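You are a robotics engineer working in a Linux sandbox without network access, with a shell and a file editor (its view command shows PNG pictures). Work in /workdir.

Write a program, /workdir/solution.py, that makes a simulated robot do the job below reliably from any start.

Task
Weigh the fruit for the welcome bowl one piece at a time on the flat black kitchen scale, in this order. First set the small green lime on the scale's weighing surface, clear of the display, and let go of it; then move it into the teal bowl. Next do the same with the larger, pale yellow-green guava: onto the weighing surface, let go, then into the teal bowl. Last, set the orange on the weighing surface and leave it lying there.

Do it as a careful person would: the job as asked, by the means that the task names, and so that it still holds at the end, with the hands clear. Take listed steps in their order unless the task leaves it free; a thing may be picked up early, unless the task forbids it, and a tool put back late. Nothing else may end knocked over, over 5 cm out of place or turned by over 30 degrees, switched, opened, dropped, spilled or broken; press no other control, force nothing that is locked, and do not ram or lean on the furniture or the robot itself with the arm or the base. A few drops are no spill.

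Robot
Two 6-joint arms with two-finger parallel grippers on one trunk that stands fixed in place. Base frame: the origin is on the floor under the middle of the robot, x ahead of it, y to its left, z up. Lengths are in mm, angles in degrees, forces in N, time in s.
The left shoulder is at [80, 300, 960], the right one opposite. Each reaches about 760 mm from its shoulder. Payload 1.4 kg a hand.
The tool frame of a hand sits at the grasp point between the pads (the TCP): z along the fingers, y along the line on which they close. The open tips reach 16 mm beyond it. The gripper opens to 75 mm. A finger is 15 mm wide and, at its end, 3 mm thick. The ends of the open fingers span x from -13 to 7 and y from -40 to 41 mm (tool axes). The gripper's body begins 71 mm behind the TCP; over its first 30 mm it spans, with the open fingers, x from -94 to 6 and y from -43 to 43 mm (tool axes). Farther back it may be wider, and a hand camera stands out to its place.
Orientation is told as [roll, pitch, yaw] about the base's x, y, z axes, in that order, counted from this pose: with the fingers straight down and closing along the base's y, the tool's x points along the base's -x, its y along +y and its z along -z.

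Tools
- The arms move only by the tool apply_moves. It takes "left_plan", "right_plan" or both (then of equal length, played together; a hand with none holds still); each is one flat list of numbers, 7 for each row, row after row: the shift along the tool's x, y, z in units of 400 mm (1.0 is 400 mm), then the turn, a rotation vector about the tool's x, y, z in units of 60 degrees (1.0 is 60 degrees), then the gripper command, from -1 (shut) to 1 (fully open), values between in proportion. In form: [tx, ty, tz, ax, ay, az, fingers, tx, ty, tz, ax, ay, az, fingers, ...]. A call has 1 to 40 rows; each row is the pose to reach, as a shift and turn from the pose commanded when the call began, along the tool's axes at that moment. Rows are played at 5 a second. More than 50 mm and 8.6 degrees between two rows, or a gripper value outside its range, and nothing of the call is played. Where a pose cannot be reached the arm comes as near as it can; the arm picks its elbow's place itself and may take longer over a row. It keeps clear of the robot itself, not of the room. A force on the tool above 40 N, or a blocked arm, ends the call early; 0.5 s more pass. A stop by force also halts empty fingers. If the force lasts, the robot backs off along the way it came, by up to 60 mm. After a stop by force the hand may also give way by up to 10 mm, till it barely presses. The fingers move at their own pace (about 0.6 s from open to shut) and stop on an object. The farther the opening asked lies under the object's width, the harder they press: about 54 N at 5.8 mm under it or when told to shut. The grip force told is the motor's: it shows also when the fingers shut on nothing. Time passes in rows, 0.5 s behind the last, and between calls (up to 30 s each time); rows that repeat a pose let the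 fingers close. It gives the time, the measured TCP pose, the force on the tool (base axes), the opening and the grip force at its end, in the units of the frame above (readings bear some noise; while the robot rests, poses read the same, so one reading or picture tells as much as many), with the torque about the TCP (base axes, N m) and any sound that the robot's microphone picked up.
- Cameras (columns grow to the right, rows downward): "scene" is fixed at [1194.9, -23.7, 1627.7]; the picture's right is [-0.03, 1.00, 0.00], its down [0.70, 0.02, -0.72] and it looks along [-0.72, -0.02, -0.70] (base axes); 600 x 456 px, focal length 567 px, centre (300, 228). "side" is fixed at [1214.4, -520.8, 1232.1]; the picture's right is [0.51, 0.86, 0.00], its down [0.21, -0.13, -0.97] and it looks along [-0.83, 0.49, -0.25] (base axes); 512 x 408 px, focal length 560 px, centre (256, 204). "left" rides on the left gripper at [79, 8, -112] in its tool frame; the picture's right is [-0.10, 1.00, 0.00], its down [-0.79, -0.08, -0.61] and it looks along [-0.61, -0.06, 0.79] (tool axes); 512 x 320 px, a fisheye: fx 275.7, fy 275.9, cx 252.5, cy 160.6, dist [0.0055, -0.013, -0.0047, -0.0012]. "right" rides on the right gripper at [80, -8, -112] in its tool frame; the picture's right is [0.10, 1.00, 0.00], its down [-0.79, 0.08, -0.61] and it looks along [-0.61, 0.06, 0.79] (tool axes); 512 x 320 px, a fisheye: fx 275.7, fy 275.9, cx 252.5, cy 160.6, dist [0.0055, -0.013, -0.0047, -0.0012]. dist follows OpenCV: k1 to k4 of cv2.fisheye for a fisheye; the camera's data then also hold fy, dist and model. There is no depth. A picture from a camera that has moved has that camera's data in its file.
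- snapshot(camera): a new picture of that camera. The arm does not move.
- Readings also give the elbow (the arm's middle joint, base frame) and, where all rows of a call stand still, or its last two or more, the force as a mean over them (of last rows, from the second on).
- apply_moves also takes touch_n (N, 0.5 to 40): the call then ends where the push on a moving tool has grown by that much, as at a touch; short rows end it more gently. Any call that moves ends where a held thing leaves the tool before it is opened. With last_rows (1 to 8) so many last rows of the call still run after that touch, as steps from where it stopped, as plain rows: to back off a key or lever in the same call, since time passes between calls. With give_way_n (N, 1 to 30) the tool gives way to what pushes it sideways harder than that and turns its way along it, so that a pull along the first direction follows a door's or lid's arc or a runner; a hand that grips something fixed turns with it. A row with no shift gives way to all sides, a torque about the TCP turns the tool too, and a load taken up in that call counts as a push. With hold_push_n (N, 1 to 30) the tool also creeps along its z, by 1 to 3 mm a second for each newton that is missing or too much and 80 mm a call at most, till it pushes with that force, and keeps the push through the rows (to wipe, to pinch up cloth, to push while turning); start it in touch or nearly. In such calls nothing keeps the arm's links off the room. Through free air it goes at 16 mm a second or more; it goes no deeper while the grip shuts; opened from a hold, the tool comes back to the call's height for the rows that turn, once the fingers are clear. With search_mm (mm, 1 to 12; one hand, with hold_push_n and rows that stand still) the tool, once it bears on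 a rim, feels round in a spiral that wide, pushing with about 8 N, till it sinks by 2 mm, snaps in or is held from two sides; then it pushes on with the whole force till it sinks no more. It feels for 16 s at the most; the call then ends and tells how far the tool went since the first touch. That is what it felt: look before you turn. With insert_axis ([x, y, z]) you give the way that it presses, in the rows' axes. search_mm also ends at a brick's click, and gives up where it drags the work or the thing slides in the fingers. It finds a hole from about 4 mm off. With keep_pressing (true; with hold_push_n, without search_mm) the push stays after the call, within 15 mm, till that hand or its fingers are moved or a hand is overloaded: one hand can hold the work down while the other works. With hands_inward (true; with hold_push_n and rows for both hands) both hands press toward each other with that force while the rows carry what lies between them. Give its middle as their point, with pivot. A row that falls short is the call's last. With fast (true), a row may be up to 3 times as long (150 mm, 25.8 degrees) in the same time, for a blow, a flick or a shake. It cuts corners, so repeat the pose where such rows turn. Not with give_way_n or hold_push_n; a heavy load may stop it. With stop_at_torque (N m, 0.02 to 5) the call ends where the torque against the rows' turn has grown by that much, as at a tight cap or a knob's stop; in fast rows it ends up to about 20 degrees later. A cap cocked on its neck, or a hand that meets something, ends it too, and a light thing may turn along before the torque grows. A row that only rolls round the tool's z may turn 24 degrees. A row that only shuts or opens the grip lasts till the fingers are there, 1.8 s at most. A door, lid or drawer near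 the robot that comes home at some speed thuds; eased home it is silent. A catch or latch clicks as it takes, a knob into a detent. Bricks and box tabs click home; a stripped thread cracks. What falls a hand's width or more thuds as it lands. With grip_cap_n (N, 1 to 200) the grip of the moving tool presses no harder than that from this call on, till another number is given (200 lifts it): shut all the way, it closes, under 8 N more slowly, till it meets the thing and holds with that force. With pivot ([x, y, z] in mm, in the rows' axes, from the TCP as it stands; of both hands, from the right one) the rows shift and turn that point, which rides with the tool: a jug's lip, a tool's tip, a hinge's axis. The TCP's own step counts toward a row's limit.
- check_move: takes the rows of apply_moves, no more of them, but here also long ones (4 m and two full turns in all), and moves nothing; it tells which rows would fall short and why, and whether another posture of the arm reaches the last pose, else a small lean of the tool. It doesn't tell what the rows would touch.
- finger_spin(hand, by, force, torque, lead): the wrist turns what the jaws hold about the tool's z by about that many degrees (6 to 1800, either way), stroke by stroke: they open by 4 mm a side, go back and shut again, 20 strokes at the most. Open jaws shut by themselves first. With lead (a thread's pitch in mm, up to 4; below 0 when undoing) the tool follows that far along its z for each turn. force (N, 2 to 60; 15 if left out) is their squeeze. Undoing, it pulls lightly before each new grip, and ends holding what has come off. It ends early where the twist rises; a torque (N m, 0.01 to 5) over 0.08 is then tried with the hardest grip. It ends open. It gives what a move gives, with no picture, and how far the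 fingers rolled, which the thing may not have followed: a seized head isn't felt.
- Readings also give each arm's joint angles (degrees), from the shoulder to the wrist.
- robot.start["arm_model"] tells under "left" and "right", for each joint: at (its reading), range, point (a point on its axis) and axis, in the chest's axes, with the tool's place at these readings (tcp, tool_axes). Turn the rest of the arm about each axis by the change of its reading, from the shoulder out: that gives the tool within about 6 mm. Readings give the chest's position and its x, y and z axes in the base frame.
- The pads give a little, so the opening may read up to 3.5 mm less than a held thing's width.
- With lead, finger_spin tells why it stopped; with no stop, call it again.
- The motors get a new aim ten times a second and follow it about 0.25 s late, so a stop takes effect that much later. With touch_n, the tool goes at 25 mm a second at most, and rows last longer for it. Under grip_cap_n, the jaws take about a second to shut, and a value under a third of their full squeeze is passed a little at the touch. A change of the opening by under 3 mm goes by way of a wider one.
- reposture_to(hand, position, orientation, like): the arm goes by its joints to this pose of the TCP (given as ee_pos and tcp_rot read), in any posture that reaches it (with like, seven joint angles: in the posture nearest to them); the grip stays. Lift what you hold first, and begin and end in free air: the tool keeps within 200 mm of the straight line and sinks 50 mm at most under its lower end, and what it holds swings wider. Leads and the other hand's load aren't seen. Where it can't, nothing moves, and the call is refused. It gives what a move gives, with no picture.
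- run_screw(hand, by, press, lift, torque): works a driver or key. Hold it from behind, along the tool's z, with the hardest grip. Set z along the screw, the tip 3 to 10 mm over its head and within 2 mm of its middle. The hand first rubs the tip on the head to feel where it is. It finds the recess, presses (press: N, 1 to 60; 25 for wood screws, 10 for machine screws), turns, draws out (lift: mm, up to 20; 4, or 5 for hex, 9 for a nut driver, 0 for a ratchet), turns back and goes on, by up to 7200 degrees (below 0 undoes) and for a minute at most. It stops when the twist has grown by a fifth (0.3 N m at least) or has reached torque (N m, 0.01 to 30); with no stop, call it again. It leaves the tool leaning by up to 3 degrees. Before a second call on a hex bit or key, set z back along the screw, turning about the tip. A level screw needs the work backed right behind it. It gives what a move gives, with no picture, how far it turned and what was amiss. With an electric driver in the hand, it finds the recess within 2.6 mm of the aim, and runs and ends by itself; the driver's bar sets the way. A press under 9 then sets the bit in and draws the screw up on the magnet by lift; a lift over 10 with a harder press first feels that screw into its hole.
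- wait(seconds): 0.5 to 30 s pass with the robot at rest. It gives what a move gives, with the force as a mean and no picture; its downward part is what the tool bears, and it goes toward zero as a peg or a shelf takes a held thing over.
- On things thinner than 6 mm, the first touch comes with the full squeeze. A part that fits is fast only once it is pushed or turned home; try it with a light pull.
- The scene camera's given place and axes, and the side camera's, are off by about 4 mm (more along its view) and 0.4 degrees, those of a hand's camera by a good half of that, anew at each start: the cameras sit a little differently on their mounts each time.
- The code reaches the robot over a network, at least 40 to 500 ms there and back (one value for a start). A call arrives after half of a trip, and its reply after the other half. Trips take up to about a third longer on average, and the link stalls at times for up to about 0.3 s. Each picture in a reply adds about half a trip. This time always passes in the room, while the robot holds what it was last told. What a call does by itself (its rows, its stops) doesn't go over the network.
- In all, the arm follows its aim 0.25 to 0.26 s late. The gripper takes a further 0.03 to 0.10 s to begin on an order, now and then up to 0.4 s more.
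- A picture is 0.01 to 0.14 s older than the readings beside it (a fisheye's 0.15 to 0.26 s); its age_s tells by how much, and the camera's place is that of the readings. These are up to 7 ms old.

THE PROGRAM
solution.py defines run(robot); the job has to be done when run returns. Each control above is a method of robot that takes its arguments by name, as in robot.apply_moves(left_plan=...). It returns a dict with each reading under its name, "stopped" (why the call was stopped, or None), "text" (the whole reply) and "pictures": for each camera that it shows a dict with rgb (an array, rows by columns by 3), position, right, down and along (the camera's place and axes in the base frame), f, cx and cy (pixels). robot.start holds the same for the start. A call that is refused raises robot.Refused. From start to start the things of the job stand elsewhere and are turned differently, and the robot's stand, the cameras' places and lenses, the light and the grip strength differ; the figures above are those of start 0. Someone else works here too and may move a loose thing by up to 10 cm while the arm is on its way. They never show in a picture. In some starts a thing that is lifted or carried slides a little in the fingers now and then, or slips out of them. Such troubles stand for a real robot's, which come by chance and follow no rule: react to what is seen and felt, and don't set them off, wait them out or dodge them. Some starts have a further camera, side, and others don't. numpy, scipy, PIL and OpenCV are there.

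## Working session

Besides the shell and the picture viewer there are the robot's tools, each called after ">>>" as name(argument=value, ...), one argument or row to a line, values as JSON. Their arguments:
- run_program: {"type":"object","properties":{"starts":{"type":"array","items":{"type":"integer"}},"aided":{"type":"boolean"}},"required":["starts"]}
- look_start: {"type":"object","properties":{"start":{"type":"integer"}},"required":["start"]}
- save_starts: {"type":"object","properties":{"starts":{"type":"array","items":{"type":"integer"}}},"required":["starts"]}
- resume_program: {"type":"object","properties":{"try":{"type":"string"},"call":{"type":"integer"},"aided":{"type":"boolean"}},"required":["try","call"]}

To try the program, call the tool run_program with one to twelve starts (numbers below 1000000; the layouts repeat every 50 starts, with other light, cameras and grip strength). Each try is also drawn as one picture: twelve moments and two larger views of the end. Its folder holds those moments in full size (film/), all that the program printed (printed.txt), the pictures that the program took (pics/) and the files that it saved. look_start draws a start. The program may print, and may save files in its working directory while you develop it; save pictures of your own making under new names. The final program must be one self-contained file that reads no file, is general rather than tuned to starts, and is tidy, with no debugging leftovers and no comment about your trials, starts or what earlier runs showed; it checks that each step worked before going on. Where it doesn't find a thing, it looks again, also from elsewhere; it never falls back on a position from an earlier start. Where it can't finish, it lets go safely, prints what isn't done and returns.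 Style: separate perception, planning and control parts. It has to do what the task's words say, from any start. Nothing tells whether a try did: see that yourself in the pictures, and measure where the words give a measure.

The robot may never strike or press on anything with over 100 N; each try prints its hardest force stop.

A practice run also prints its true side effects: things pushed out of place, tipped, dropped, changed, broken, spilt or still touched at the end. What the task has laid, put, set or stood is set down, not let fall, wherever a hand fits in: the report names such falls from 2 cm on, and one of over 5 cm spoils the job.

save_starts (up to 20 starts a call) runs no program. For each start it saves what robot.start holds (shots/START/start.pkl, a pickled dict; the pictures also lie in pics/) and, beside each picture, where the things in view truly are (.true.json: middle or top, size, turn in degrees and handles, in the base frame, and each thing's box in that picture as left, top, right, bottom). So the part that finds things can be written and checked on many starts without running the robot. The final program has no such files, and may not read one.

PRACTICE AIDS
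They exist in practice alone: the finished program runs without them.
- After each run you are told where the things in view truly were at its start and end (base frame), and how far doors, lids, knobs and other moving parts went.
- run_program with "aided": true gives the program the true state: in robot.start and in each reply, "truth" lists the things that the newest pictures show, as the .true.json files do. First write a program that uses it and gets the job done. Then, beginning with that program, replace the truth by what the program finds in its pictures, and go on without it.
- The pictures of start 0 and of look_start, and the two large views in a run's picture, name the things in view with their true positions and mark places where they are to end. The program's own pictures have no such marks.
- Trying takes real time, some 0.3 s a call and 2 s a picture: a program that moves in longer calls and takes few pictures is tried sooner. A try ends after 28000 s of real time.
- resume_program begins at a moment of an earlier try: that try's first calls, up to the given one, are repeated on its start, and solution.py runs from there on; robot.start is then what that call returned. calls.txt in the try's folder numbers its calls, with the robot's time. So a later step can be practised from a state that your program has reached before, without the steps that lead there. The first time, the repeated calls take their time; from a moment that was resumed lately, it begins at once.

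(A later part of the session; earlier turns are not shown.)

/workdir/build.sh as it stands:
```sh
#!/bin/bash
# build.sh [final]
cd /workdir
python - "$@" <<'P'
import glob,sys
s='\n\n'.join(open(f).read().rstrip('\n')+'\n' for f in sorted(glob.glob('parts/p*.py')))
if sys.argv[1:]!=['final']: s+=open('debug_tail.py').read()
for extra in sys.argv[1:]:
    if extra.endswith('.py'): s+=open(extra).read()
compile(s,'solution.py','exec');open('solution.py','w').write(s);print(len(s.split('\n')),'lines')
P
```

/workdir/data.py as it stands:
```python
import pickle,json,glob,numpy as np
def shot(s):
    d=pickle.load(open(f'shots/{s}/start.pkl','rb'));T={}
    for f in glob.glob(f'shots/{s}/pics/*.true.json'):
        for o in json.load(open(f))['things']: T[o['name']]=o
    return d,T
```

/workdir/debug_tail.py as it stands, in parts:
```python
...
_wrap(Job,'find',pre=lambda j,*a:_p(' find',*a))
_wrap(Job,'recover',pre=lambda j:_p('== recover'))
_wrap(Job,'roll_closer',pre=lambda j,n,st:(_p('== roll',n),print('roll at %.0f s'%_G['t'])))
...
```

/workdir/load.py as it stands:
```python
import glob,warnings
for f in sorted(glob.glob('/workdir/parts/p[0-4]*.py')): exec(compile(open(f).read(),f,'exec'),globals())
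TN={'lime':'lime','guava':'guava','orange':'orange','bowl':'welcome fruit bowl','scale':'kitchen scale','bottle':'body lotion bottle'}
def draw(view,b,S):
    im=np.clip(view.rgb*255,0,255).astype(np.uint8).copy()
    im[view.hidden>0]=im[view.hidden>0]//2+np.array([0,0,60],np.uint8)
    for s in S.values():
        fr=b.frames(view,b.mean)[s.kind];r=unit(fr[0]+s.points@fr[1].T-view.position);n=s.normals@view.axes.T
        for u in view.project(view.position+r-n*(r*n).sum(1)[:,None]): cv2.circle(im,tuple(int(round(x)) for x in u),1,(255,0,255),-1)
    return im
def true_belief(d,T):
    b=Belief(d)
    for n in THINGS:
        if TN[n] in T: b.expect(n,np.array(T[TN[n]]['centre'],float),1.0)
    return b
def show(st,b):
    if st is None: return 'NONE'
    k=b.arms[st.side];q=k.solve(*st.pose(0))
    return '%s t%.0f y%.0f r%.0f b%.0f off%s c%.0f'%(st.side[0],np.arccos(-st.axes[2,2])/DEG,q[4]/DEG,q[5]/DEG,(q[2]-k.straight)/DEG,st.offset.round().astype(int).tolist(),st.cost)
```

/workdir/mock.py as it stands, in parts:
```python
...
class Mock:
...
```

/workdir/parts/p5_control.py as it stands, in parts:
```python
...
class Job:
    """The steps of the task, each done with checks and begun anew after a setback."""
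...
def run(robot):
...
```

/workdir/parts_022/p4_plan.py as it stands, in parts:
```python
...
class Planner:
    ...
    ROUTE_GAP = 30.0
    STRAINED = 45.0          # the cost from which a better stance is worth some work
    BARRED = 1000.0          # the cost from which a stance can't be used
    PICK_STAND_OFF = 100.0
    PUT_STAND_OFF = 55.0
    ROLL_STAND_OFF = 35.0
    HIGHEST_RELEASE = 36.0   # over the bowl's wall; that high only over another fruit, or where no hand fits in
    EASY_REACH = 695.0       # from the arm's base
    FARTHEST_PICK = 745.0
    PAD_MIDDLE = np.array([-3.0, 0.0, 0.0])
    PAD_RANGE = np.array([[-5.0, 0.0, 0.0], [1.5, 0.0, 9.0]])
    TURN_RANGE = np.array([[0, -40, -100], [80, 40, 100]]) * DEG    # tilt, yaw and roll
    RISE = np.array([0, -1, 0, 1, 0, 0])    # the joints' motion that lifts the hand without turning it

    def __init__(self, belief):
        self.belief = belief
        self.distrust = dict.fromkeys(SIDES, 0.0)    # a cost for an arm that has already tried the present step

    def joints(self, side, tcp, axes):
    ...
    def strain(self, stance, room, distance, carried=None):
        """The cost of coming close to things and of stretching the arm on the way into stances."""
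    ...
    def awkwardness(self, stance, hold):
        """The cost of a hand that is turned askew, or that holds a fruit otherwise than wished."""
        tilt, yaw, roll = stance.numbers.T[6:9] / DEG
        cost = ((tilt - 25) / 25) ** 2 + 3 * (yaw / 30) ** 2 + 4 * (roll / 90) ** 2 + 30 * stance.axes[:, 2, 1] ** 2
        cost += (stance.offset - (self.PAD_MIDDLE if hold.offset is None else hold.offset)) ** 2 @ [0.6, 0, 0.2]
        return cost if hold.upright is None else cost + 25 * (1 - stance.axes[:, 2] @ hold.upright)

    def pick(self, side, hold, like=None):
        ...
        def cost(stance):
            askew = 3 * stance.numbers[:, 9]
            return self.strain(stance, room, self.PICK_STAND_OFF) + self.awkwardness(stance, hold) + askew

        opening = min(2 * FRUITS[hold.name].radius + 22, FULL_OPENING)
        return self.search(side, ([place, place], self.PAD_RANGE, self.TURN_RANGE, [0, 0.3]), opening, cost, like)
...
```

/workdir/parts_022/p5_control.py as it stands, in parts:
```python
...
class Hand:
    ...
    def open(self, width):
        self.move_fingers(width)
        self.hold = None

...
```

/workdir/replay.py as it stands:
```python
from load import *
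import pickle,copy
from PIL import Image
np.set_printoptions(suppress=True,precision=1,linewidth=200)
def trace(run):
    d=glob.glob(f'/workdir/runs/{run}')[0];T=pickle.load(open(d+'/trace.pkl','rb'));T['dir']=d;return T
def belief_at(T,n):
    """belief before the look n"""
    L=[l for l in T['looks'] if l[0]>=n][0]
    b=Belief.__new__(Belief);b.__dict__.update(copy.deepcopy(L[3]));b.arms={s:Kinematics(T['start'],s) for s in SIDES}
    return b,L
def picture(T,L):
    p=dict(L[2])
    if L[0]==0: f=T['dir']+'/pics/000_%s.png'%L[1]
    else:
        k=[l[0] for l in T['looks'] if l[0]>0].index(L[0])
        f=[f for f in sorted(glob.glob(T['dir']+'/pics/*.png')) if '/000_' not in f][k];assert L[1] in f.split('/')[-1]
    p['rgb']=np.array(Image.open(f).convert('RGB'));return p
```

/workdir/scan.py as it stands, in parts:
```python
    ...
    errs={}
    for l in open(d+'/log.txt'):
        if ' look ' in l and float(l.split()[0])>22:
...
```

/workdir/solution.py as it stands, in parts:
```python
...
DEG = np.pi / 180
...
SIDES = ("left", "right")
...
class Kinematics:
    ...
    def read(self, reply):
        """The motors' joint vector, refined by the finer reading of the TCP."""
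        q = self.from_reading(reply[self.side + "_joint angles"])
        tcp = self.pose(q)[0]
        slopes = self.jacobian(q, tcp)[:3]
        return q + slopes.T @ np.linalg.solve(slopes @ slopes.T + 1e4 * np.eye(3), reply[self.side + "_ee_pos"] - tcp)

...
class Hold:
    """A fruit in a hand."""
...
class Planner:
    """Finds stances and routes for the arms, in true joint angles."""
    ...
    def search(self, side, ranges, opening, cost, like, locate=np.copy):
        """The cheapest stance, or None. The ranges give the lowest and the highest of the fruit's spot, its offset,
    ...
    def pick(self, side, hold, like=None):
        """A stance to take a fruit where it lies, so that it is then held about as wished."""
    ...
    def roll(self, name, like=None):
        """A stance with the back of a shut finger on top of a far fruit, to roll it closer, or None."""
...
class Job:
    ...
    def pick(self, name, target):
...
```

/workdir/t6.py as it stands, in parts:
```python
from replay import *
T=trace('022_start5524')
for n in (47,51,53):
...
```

View /workdir/view/b.png

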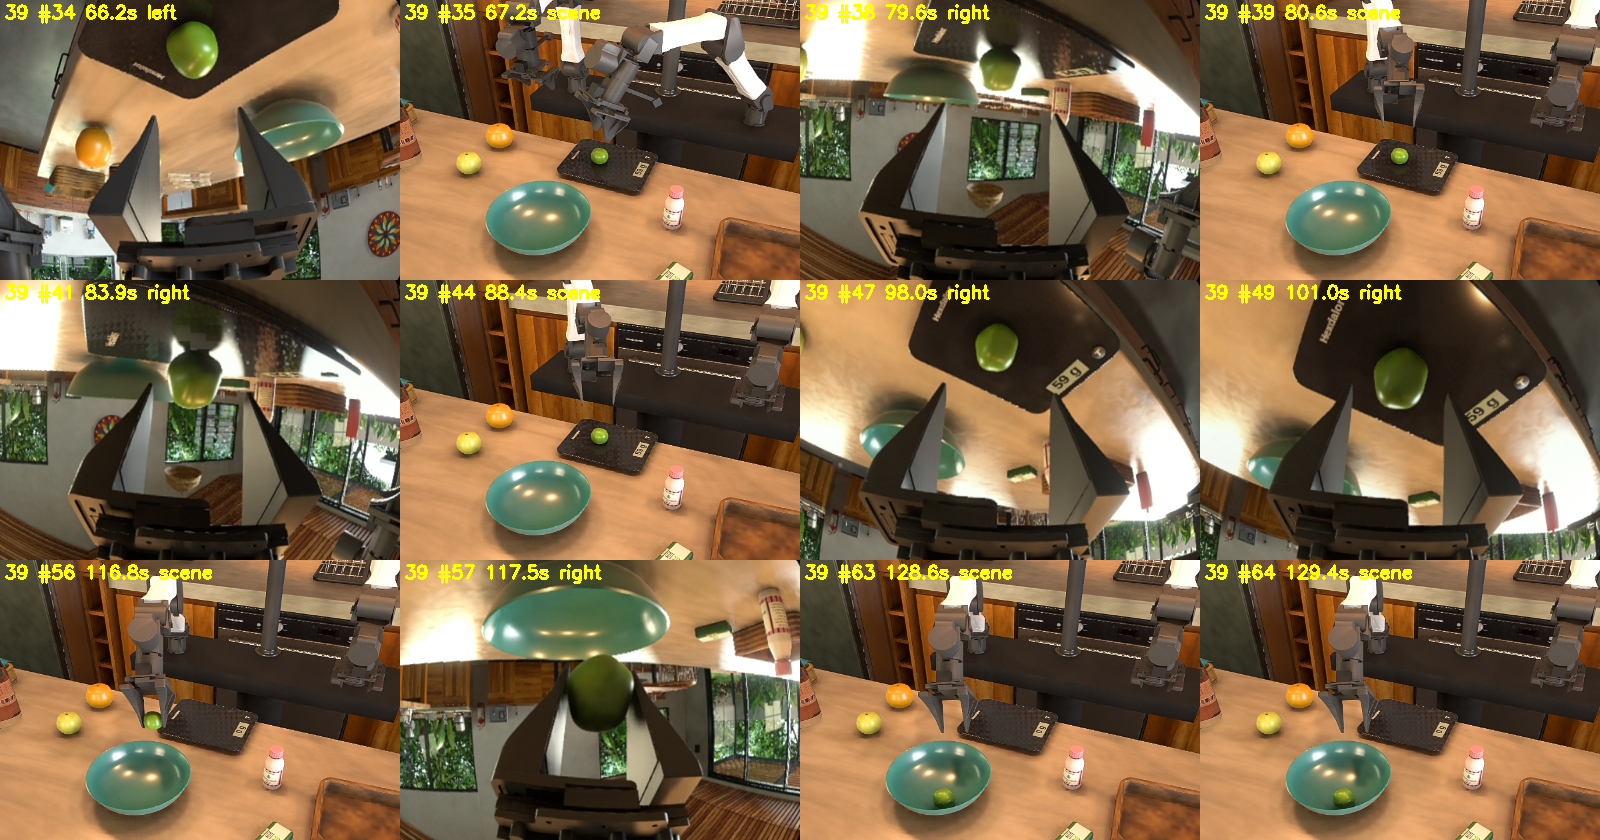

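View /workdir/view/a.png

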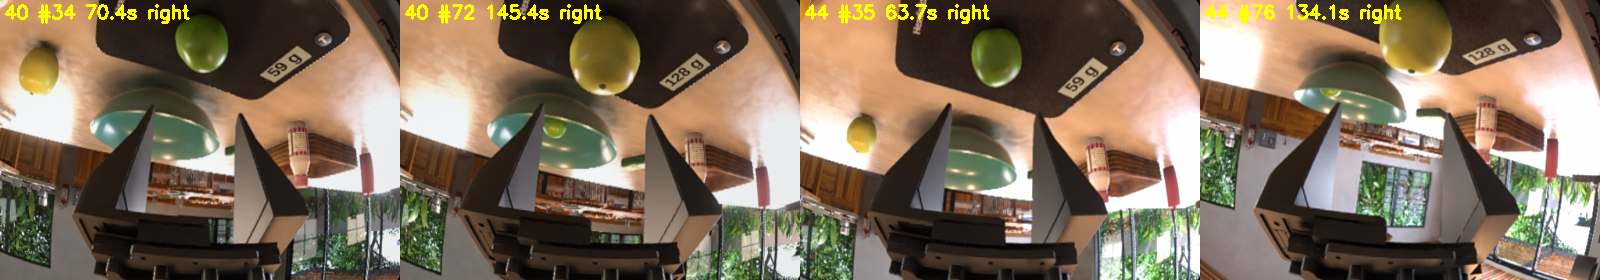

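```bash
cd /workdir && cp solution.py keep_024.py && cp -r parts parts_024 && cat > t7.py <<'E'
from replay import *
import re
# tilts of all pick stances in logged runs
for d in sorted(glob.glob('runs/018*')+glob.glob('runs/022*')):
    L=open(d+'/log.txt').read().split('\n');out=[]
    for i,l in enumerate(L):
        if '== pick' in l:
            for m in L[i+1:i+60]:
                if '== put' in m or '== roll' in m or '== recover' in m: break
                if ' STANCE' in m:
                    g=re.search(r'STANCE (\w).*tilt(\S+) yaw(\S+) roll(\S+) bend(\S+).* c(\S+)',m);out.append('%s>%s %s t%s r%s c%s'%(l.split()[-2][0],l.split()[-1][0],g[1],g[2],g[4],g[6]));break
    print(d[5:],' | '.join(out))
T=trace('022_start5524');b,L=belief_at(T,47);P=Planner(b)
for side in SIDES:
    put=P.put(side,Hold('lime'),'bowl');print(side,'put',show(put,b))
    if not put: continue
    wish=Hold('lime',put.offset,None)
    for lo,hi in ((0,20),(20,40),(40,55),(55,65),(65,80),(0,80)):
        P.TURN_RANGE=np.array([[lo,-40,-100],[hi,40,100]])*DEG
        print('  ',lo,hi,show(P.pick(side,wish),b))
E
python3 t7.py
```

```text
018_start1007 l>s l t48 r-1 c1 | l>b l t49 r0 c1 | g>b l t29 r-0 c0 | o>s r t35 r-2 c0
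018_start150 l>s l t27 r-3 c0 | l>b l t32 r0 c1 | g>s r t26 r7 c0 | g>s r t27 r9 c0 | g>b l t29 r-0 c0 | o>s r t28 r1 c0
018_start2005 l>s l t46 r-1 c1 | l>b r t48 r-2 c1 | l>b l t40 r-0 c0 | g>s r t46 r-1 c1 | g>b r t27 r-4 c0 | o>s r t25 r2 c0
018_start301 l>s l t22 r-9 c1 | l>b l t46 r3 c1 | g>s r t32 r-1 c0 | g>b l t23 r0 c0 | o>s r t27 r-1 c0
018_start3013 l>s l t48 r2 c1 | l>b r t19 r2 c1 | g>s r t50 r-16 c2 | g>b r t29 r-5 c0 | o>s r t24 r-2 c0
018_start456 l>s l t44 r-2 c1 | l>b r t27 r1 c1 | g>s r t29 r1 c0 | g>b r t31 r-5 c0 | o>s r t46 r-1 c1
018_start500032 l>s l t48 r-0 c1 | l>b l t53 r3 c2 | g>s r t29 r-3 c0 | g>b l t31 r1 c0 | o>s r t35 r2 c0
018_start5028 l>s l t26 r0 c0 | l>b r t29 r1 c1 | g>s r t42 r-14 c1 | g>b r t32 r0 c0 | o>s r t29 r-2 c0
018_start60009 l>s l t51 r-2 c1 | l>b l t40 r-1 c1 | l>b r t51 r1 c2 | g>s r t25 r2 c0 | o>c r t25 r2 c0 | g>b l t30 r3 c0 | o>s r t32 r-0 c0
018_start7022 l>s l t49 r-1 c1 | l>b r t30 r-2 c1 | g>s r t24 r-1 c0 | o>c r t24 r-1 c0 | g>b r t29 r-1 c0 | o>s r t29 r-5 c0
018_start8027 l>s l t47 r-7 c1 | l>b r t18 r1 c1 | g>s r t36 r-1 c0 | o>c r t36 r-1 c0 | g>b r t22 r1 c0 | g>b r t26 r-3 c0 | o>s r t22 r2 c0
018_start900034 l>s l t40 r-7 c1 | l>b l t49 r2 c1 | l>b r t49 r-1 c3 | g>s r t47 r-24 c2 | g>b l t28 r3 c0 | o>s r t28 r1 c0
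022_start1111 l>s l t45 r1 c1 | l>s r t26 r-1 c0 | l>b r t53 r1 c1 | g>b r t38 r-4 c0 | o>s r t23 r-0 c0
022_start150 l>s l t26 r-4 c0 | l>b l t29 r-3 c1 | g>s r t35 r16 c1 | g>s r t25 r1 c0 | g>b l t32 r-4 c0 | o>s r t26 r0 c0
022_start203 l>s l t46 r-1 c1 | l>s l t46 r0 c1 | l>b l t28 r1 c0 | g>s r t54 r-21 c7 | g>b l t27 r3 c0 | o>s r t32 r2 c0
022_start2214 l>s l t31 r-3 c0 | l>b l t31 r2 c0 | g>s r t35 r-3 c0 | g>s l t46 r37 c10 | g>b l t28 r-0 c0 | o>s r t28 r-0 c0
022_start3317 l>s l t25 r0 c0 | l>b r t52 r1 c1 | l>b l t52 r-2 c1 | g>s r t20 r3 c0 | g>b r t30 r0 c0 | o>s r t29 r4 c0
022_start4420 l>s l t38 r0 c1 | l>b r t24 r-1 c1 | g>s r t40 r-1 c0 | g>b r t25 r-0 c0 | o>s r t24 r-4 c0 | o>s r t29 r0 c0
022_start5524 l>s l t45 r1 c1 | l>b r t52 r2 c2 | l>b l t32 r0 c1 | g>b r t26 r-1 c0 | g>b l t44 r-22 c2 | o>s r t26 r-2 c0
022_start608 l>s l t46 r1 c1 | l>b r t22 r1 c0 | g>s r t30 r-1 c0 | g>b r t27 r-1 c0 | g>b l t43 r4 c1 | o>s r t24 r1 c0
022_start6626 l>s l t64 r3 c3 | l>b r t19 r-1 c0 | l>b r t46 r-18 c2 | g>s r t43 r3 c1 | g>b r t24 r1 c0 | o>s r t30 r-2 c0
022_start900034 l>s l t28 r-32 c3 | l>b l t51 r-2 c2 | l>b l t45 r-13 c17 | g>s r t48 r22 c2 | g>b r t27 r1 c0 | o>s r t24 r1 c0
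left put l t51 y-6 r4 b28 off[-1, 0, 2] c50
   0 20 l t16 y4 r115 b41 off[-1, 0, 9] c42
   20 40 l t29 y-0 r-1 b40 off[-1, 0, 5] c3
   40 55 l t46 y-2 r-2 b74 off[0, 0, 5] c3
   55 65 l t55 y-4 r-2 b87 off[0, 0, 3] c4
   65 80 l t65 y-38 r-25 b88 off[-1, 0, 4] c11
   0 80 l t45 y-1 r-1 b73 off[0, 0, 4] c3
right put r t45 y-1 r-1 b29 off[0, 0, 2] c42
   0 20 r t20 y-1 r-1 b35 off[-1, 0, 5] c12
   20 40 r t34 y-1 r-2 b66 off[0, 0, 5] c3
   40 55 r t53 y0 r-0 b93 off[0, 0, 3] c3
   55 65 r t55 y-3 r-3 b96 off[0, 0, 3] c4
   65 80 r t65 y35 r22 b100 off[-1, 0, 4] c10
   0 80 r t52 y2 r2 b92 off[0, 0, 4] c3
```

```bash
cd /workdir && python3 - <<'E'
p='parts/p4_plan.py';s=open(p).read()
old='''            askew = 3 * stance.numbers[:, 9]
            return self.strain(stance, room, self.PICK_STAND_OFF) + self.awkwardness(stance, hold) + askew
'''
new='''            askew = 3 * stance.numbers[:, 9]
            low_view = np.minimum(np.maximum(stance.numbers[:, 6] - self.VIEWING_TILT, 0) / DEG / 2, 8)
            return self.strain(stance, room, self.PICK_STAND_OFF) + self.awkwardness(stance, hold) + askew + low_view
'''
assert old in s;s=s.replace(old,new)
old='''    FARTHEST_PICK = 745.0
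'''
new='''    FARTHEST_PICK = 745.0
    VIEWING_TILT = 35 * DEG  # up to this tilt the hand's camera sees a fruit from above
'''
assert old in s;s=s.replace(old,new);open(p,'w').write(s)
E
cat > t8.py <<'E'
import os;os.environ['OMP_NUM_THREADS']='1';os.environ['OPENBLAS_NUM_THREADS']='1'
from mock import *
import multiprocessing as mp,io,contextlib
_ap=Job.approach
def ap(j,h,st,back,name,*a):
    r=_ap(j,h,st,back,name,*a)
    if back==Planner.PICK_STAND_OFF: j.robot.st.append('%s%s t%.0f z%.0f c%.0f'%(name[0],r.side[0],r.numbers[6]/DEG,r.offset[2],r.cost))
    return r
Job.approach=ap
def one(n):
    try: m=Mock(n)
    except Exception as e: return '%d no shot'%n
    m.st=[];o=io.StringIO()
    with contextlib.redirect_stdout(o): run(m)
    return '%d %s %d | %s | %s | low %s'%(n,o.getvalue()[:4],m.n,'; '.join(m.st),' '.join(e.split()[-1] if 'put' in e else e for e in m.ev if 'bowl' in e or 'roll' in e or 'counter' in e),min([v[:2] for v in m.low.values()],default=None))
if __name__=='__main__':
    with mp.Pool(2) as P:
        for r in P.imap(one,range(35)): print(r,flush=True)
E
time python3 t8.py
```

```text
0 Done 116 | ll t27 z7 c0; ll t24 z5 c1; gr t28 z1 c0; gl t28 z1 c0; or t31 z0 c0 | fall29 fall22 | low (0, 'bowl')
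1 Done 116 | ll t24 z7 c0; ll t22 z5 c1; gr t30 z0 c0; gl t27 z2 c0; or t28 z0 c0 | fall-0 fall19 | low (1, 'bowl')
2 Done 116 | ll t20 z7 c0; ll t26 z5 c0; gr t55 z2 c29; gl t29 z2 c0; or t30 z0 c0 | fall28 fall20 | low (0, 'bowl')
3 Done 116 | ll t28 z6 c0; ll t26 z5 c1; gr t55 z4 c17; gl t29 z2 c0; or t33 z0 c0 | fall35 fall21 | low (0, 'bowl')
4 Done 127 | ll t26 z7 c0; ll t25 z6 c0; gr t55 z5 c18; gl t26 z1 c0; or t34 z0 c0 | fall30 roll 21 fall22 | low (0, 'bowl')
5 Done 114 | ll t35 z6 c0; lr t25 z5 c1; gr t47 z0 c7; gr t29 z2 c0; or t29 z0 c0 | fall35 fall22 | low (1, 'bowl')
6 Done 114 | ll t34 z6 c0; lr t31 z6 c0; gr t33 z1 c0; gr t29 z1 c0; or t44 z0 c5 | fall34 fall22 | low (1, 'surf')
7 Done 160 | ll t26 z7 c0; ll t28 z5 c1; gr t57 z6 c23; gl t27 z1 c0; or t34 z0 c0 | fall35 roll 10 roll 20 roll 21 roll 21 fall23 | low (1, 'bowl')
8 Done 114 | ll t25 z6 c0; lr t29 z5 c0; gr t30 z0 c0; gr t27 z0 c0; or t29 z0 c0 | fall31 fall23 | low (0, 'bowl')
9 Done 158 | ll t25 z6 c0; ll t30 z5 c0; or t22 z0 c0; gr t59 z8 c28; gl t26 z1 c0; or t34 z0 c0 | fall35 fall-6 roll 20 roll 21 fall23 | low (1, 'bowl')
10 Done 158 | ll t34 z7 c1; ll t32 z5 c1; or t24 z0 c0; gr t56 z5 c20; gl t22 z3 c0; or t31 z1 c0 | fall-1 fall-6 roll 20 roll 21 fall1 | low (0, 'bowl')
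11 Done 125 | ll t34 z6 c0; lr t29 z6 c0; gr t55 z7 c23; gr t28 z1 c0; or t29 z0 c0 | fall35 roll 21 fall23 | low (1, 'bowl')
12 Done 116 | ll t32 z6 c1; ll t26 z6 c0; gr t54 z4 c16; gl t26 z1 c0; or t34 z1 c0 | fall35 fall22 | low (1, 'bowl')
13 Done 114 | ll t34 z6 c0; lr t21 z6 c0; gr t49 z0 c9; gr t27 z1 c0; or t26 z0 c0 | fall35 fall23 | low (1, 'surf')
14 Done 116 | ll t32 z7 c0; ll t26 z5 c0; gr t34 z0 c0; gl t26 z1 c0; or t26 z1 c0 | fall35 fall23 | low (1, 'bowl')
15 Done 114 | ll t33 z6 c0; lr t32 z6 c0; gr t38 z1 c4; gr t25 z1 c0; or t28 z0 c0 | fall30 fall22 | low (0, 'bowl')
16 Done 116 | ll t47 z7 c10; ll t18 z6 c0; gr t44 z0 c6; gl t23 z1 c0; or t32 z0 c0 | fall-1 fall-1 | low (0, 'bowl')
17 Done 114 | ll t24 z7 c0; lr t25 z6 c0; gr t22 z0 c0; gr t27 z0 c0; or t29 z0 c0 | fall34 fall23 | low (1, 'bowl')
18 Done 114 | lr t24 z7 c0; lr t18 z5 c0; gr t38 z0 c2; gr t26 z1 c0; or t24 z1 c0 | fall29 fall22 | low (0, 'bowl')
19 Done 116 | ll t21 z6 c0; ll t23 z5 c0; gr t36 z0 c1; gl t27 z1 c0; or t28 z1 c0 | fall30 fall21 | low (1, 'bowl')
20 Done 114 | ll t29 z7 c0; lr t23 z6 c0; gr t41 z0 c3; gr t28 z1 c0; or t29 z0 c0 | fall30 fall23 | low (-1, 'bowl')
21 Done 114 | ll t24 z8 c1; lr t29 z5 c0; gr t50 z2 c11; gr t30 z1 c0; or t29 z0 c0 | fall29 fall21 | low (0, 'bowl')
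22 Done 167 | ll t34 z6 c0; lr t27 z5 c1; or t27 z0 c0; gr t56 z5 c20; gr t32 z1 c0; or t28 z0 c0 | fall30 fall-7 roll 20 roll 21 roll 21 fall21 | low (0, 'bowl')
23 Done 114 | ll t35 z6 c0; lr t23 z6 c0; gr t52 z2 c11; gr t30 z2 c0; or t28 z0 c0 | fall34 fall22 | low (1, 'bowl')
24 Done 125 | ll t21 z6 c0; lr t25 z5 c0; gr t59 z7 c27; gr t26 z1 c0; or t30 z0 c0 | fall28 roll 21 fall20 | low (0, 'bowl')
25 Done 114 | ll t48 z6 c13; lr t31 z5 c1; gr t49 z1 c11; gr t32 z2 c0; or t33 z0 c0 | fall35 fall23 | low (1, 'bowl')
26 Done 114 | ll t21 z6 c0; lr t21 z6 c0; gr t43 z1 c5; gr t25 z2 c0; or t28 z0 c0 | fall28 fall3 | low (0, 'bowl')
27 Done 156 | ll t35 z6 c3; lr t19 z6 c0; or t35 z0 c0; gr t59 z6 c28; gr t21 z2 c0; or t27 z0 c0 | fall-2 fall-6 roll 21 roll 21 fall-0 | low (0, 'flank')
28 Done 114 | ll t21 z6 c0; lr t32 z5 c1; gr t42 z1 c4; gr t32 z1 c0; or t28 z0 c0 | fall35 fall24 | low (1, 'bowl')
29 Done 116 | ll t25 z7 c0; ll t24 z5 c0; gr t41 z1 c4; gl t25 z1 c0; or t29 z0 c0 | fall28 fall19 | low (0, 'bowl')
30 Done 116 | ll t16 z6 c0; ll t16 z6 c0; gr t50 z1 c9; gl t21 z1 c0; or t28 z0 c0 | fall-2 fall-3 | low (1, 'surf')
31 Done 156 | ll t22 z6 c0; lr t33 z5 c1; or t25 z0 c0; gr t57 z6 c22; gr t31 z2 c0; or t31 z0 c0 | fall35 fall-6 roll 20 roll 21 fall23 | low (1, 'bowl')
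32 Done 116 | ll t35 z7 c1; ll t28 z5 c1; gr t34 z1 c0; gl t30 z1 c0; or t33 z0 c0 | fall31 fall24 | low (0, 'bowl')
33 Done 114 | ll t21 z7 c0; lr t20 z5 c0; gr t37 z1 c1; gr t24 z1 c0; or t24 z1 c0 | fall34 fall22 | low (1, 'bowl')
34 Done 116 | ll t35 z7 c1; ll t25 z6 c0; gr t47 z1 c8; gl t32 z2 c0; or t31 z0 c0 | fall34 fall22 | low (1, 'bowl')
real	6m9.500s
user	11m12.333s
sys	0m17.644s
```

```bash
cd /workdir && ./build.sh && cat summ.py scan.py rel.py | head -70
```

```text
1747 lines
import sys,glob,re
for d in sorted(sum((glob.glob(f'runs/{a}*') for a in sys.argv[1:]),[])):
    L=[re.sub(' +',' ',l.rstrip()) for l in open(d+'/log.txt')];print('==',d)
    out='';st=''
    for i,l in enumerate(L):
        if 'TRANSFER' in l:
            if out: print(out)
            out=l.split('TRANSFER ')[1]+':'
        if 'STANCE' in l: st=re.search(r'STANCE (.).*tilt(\d+) yaw(\S+) roll(\S+) .* (c\S+)',l).expand(r'\1 t\2 r\4 \5')
        if ' shut ' in l:
            m=[x for x in L[:i] if 'reached' in x][-1];out+=' [%s miss%s w%s]'%(st,re.search(r'miss (\[.*?\])',m).group(1),l.split('shut ')[1])
        if ' open ' in l:
            m=[x for x in L[:i] if 'moved' in x][-1];out+=' -> [%s miss%s %s]'%(st,re.search(r'miss (\[.*?\])',m).group(1),m.split('] ')[-1])
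        if 'SETBACK' in l or 'text:' in l: out+=' !!'+l[:110]
    print(out)
import sys,glob,pickle,re,numpy as np
np.set_printoptions(suppress=True,precision=1,linewidth=200)
for d in sorted(sum((glob.glob(f'runs/{a}*') for a in sys.argv[1:]),[])):
    T=pickle.load(open(d+'/trace.pkl','rb'));last={};ev=[];held_since=set()
    for n,cam,pic,b,holds,truth in T['looks']:
        held={h['name'] for h in holds.values() if h};held_since|=held
        for k,o in truth.items():
            if 'centre' in o and k not in held:
                p=np.array(o['centre'])
                if k in last and np.linalg.norm(p-last[k])>6 and k not in held_since: ev.append('#%d %s %s'%(n,k[-6:],(p-last[k]).astype(int).tolist()))
                last[k]=p;held_since.discard(k)
    errs={}
    for l in open(d+'/log.txt'):
        if ' look ' in l and float(l.split()[0])>22:
            for k,v in re.findall(r'(\w+)\*\[([^\]]*)\]',l):
                e=np.abs([int(x) for x in v.split(',')]).max()
                if e<200: errs[k]=max(errs.get(k,0),e)
    lastb={};hs=set()
    for n,cam,pic,b,holds,truth in T['looks']:
        hs|={h['name'] for h in holds.values() if h}
        for k in b['known']:
            p=b['mean'][b['slots'][k][:2]]
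            if k in lastb and np.linalg.norm(p-lastb[k])>14 and k not in hs and n>6: ev.append('B#%d %s %s'%(n,k,(p-lastb[k]).astype(int).tolist()))
            lastb[k]=p
        hs&={h['name'] for h in holds.values() if h}
    w=[];prev=None
    for n,side,aims,q,hold,F,width,gf in T['moves']:
        if hold and prev and prev[0]==hold and abs(width-prev[1])>0.8 and width<prev[1]+4: w.append('#%d %s %.1f>%.1f'%(n,hold,prev[1],width))
        prev=(hold,width) if hold else None
    print(d[5:],'side' in T['start']['pictures'],' '.join('%s%d'%(k[:2],v) for k,v in errs.items()),'|',' '.join(ev).replace(', ',','),'|',' '.join(w))
from replay import *
import sys
for d in sorted(glob.glob('runs/'+sys.argv[1]+'*')):
    T=trace(d[5:]);M=T['moves'];out=[]
    for i,m in enumerate(M[:-1]):
        if m[4] and M[i+1][6]>m[6]+4:
            L=[l for l in T['looks'] if l[0]<m[0]][-1];b,_=belief_at(T,L[0]);b.joints[m[1]]=m[3];h=L[4][m[1]]
            if not h: continue
            tcp,ax=b.tool_pose(m[1]);p=tcp+ax@h['offset']
            if b.carrier(p)=='bowl' and p[2]<975:
                R=np.linalg.norm((p-b.place('bowl'))[:2]);c,r,f=b.arms[m[1]].balls(b.true_joints(m[1]),m[6]);g=distance_to('bowl',c-b.place('bowl'))-r
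                out.append('%s R%.0f z%.0f gap%.1f armgap %.1f/%.1f tilt%.0f off%s'%(m[4][0],R,p[2],distance_to('bowl',p-b.place('bowl'))-FRUITS[m[4]].radius,g[f].min(),g[~f].min(),np.arccos(-ax[2,2])/DEG,h['offset'].round()[[0,2]]))
    print(d[5:].ljust(16),' | '.join(out))
```

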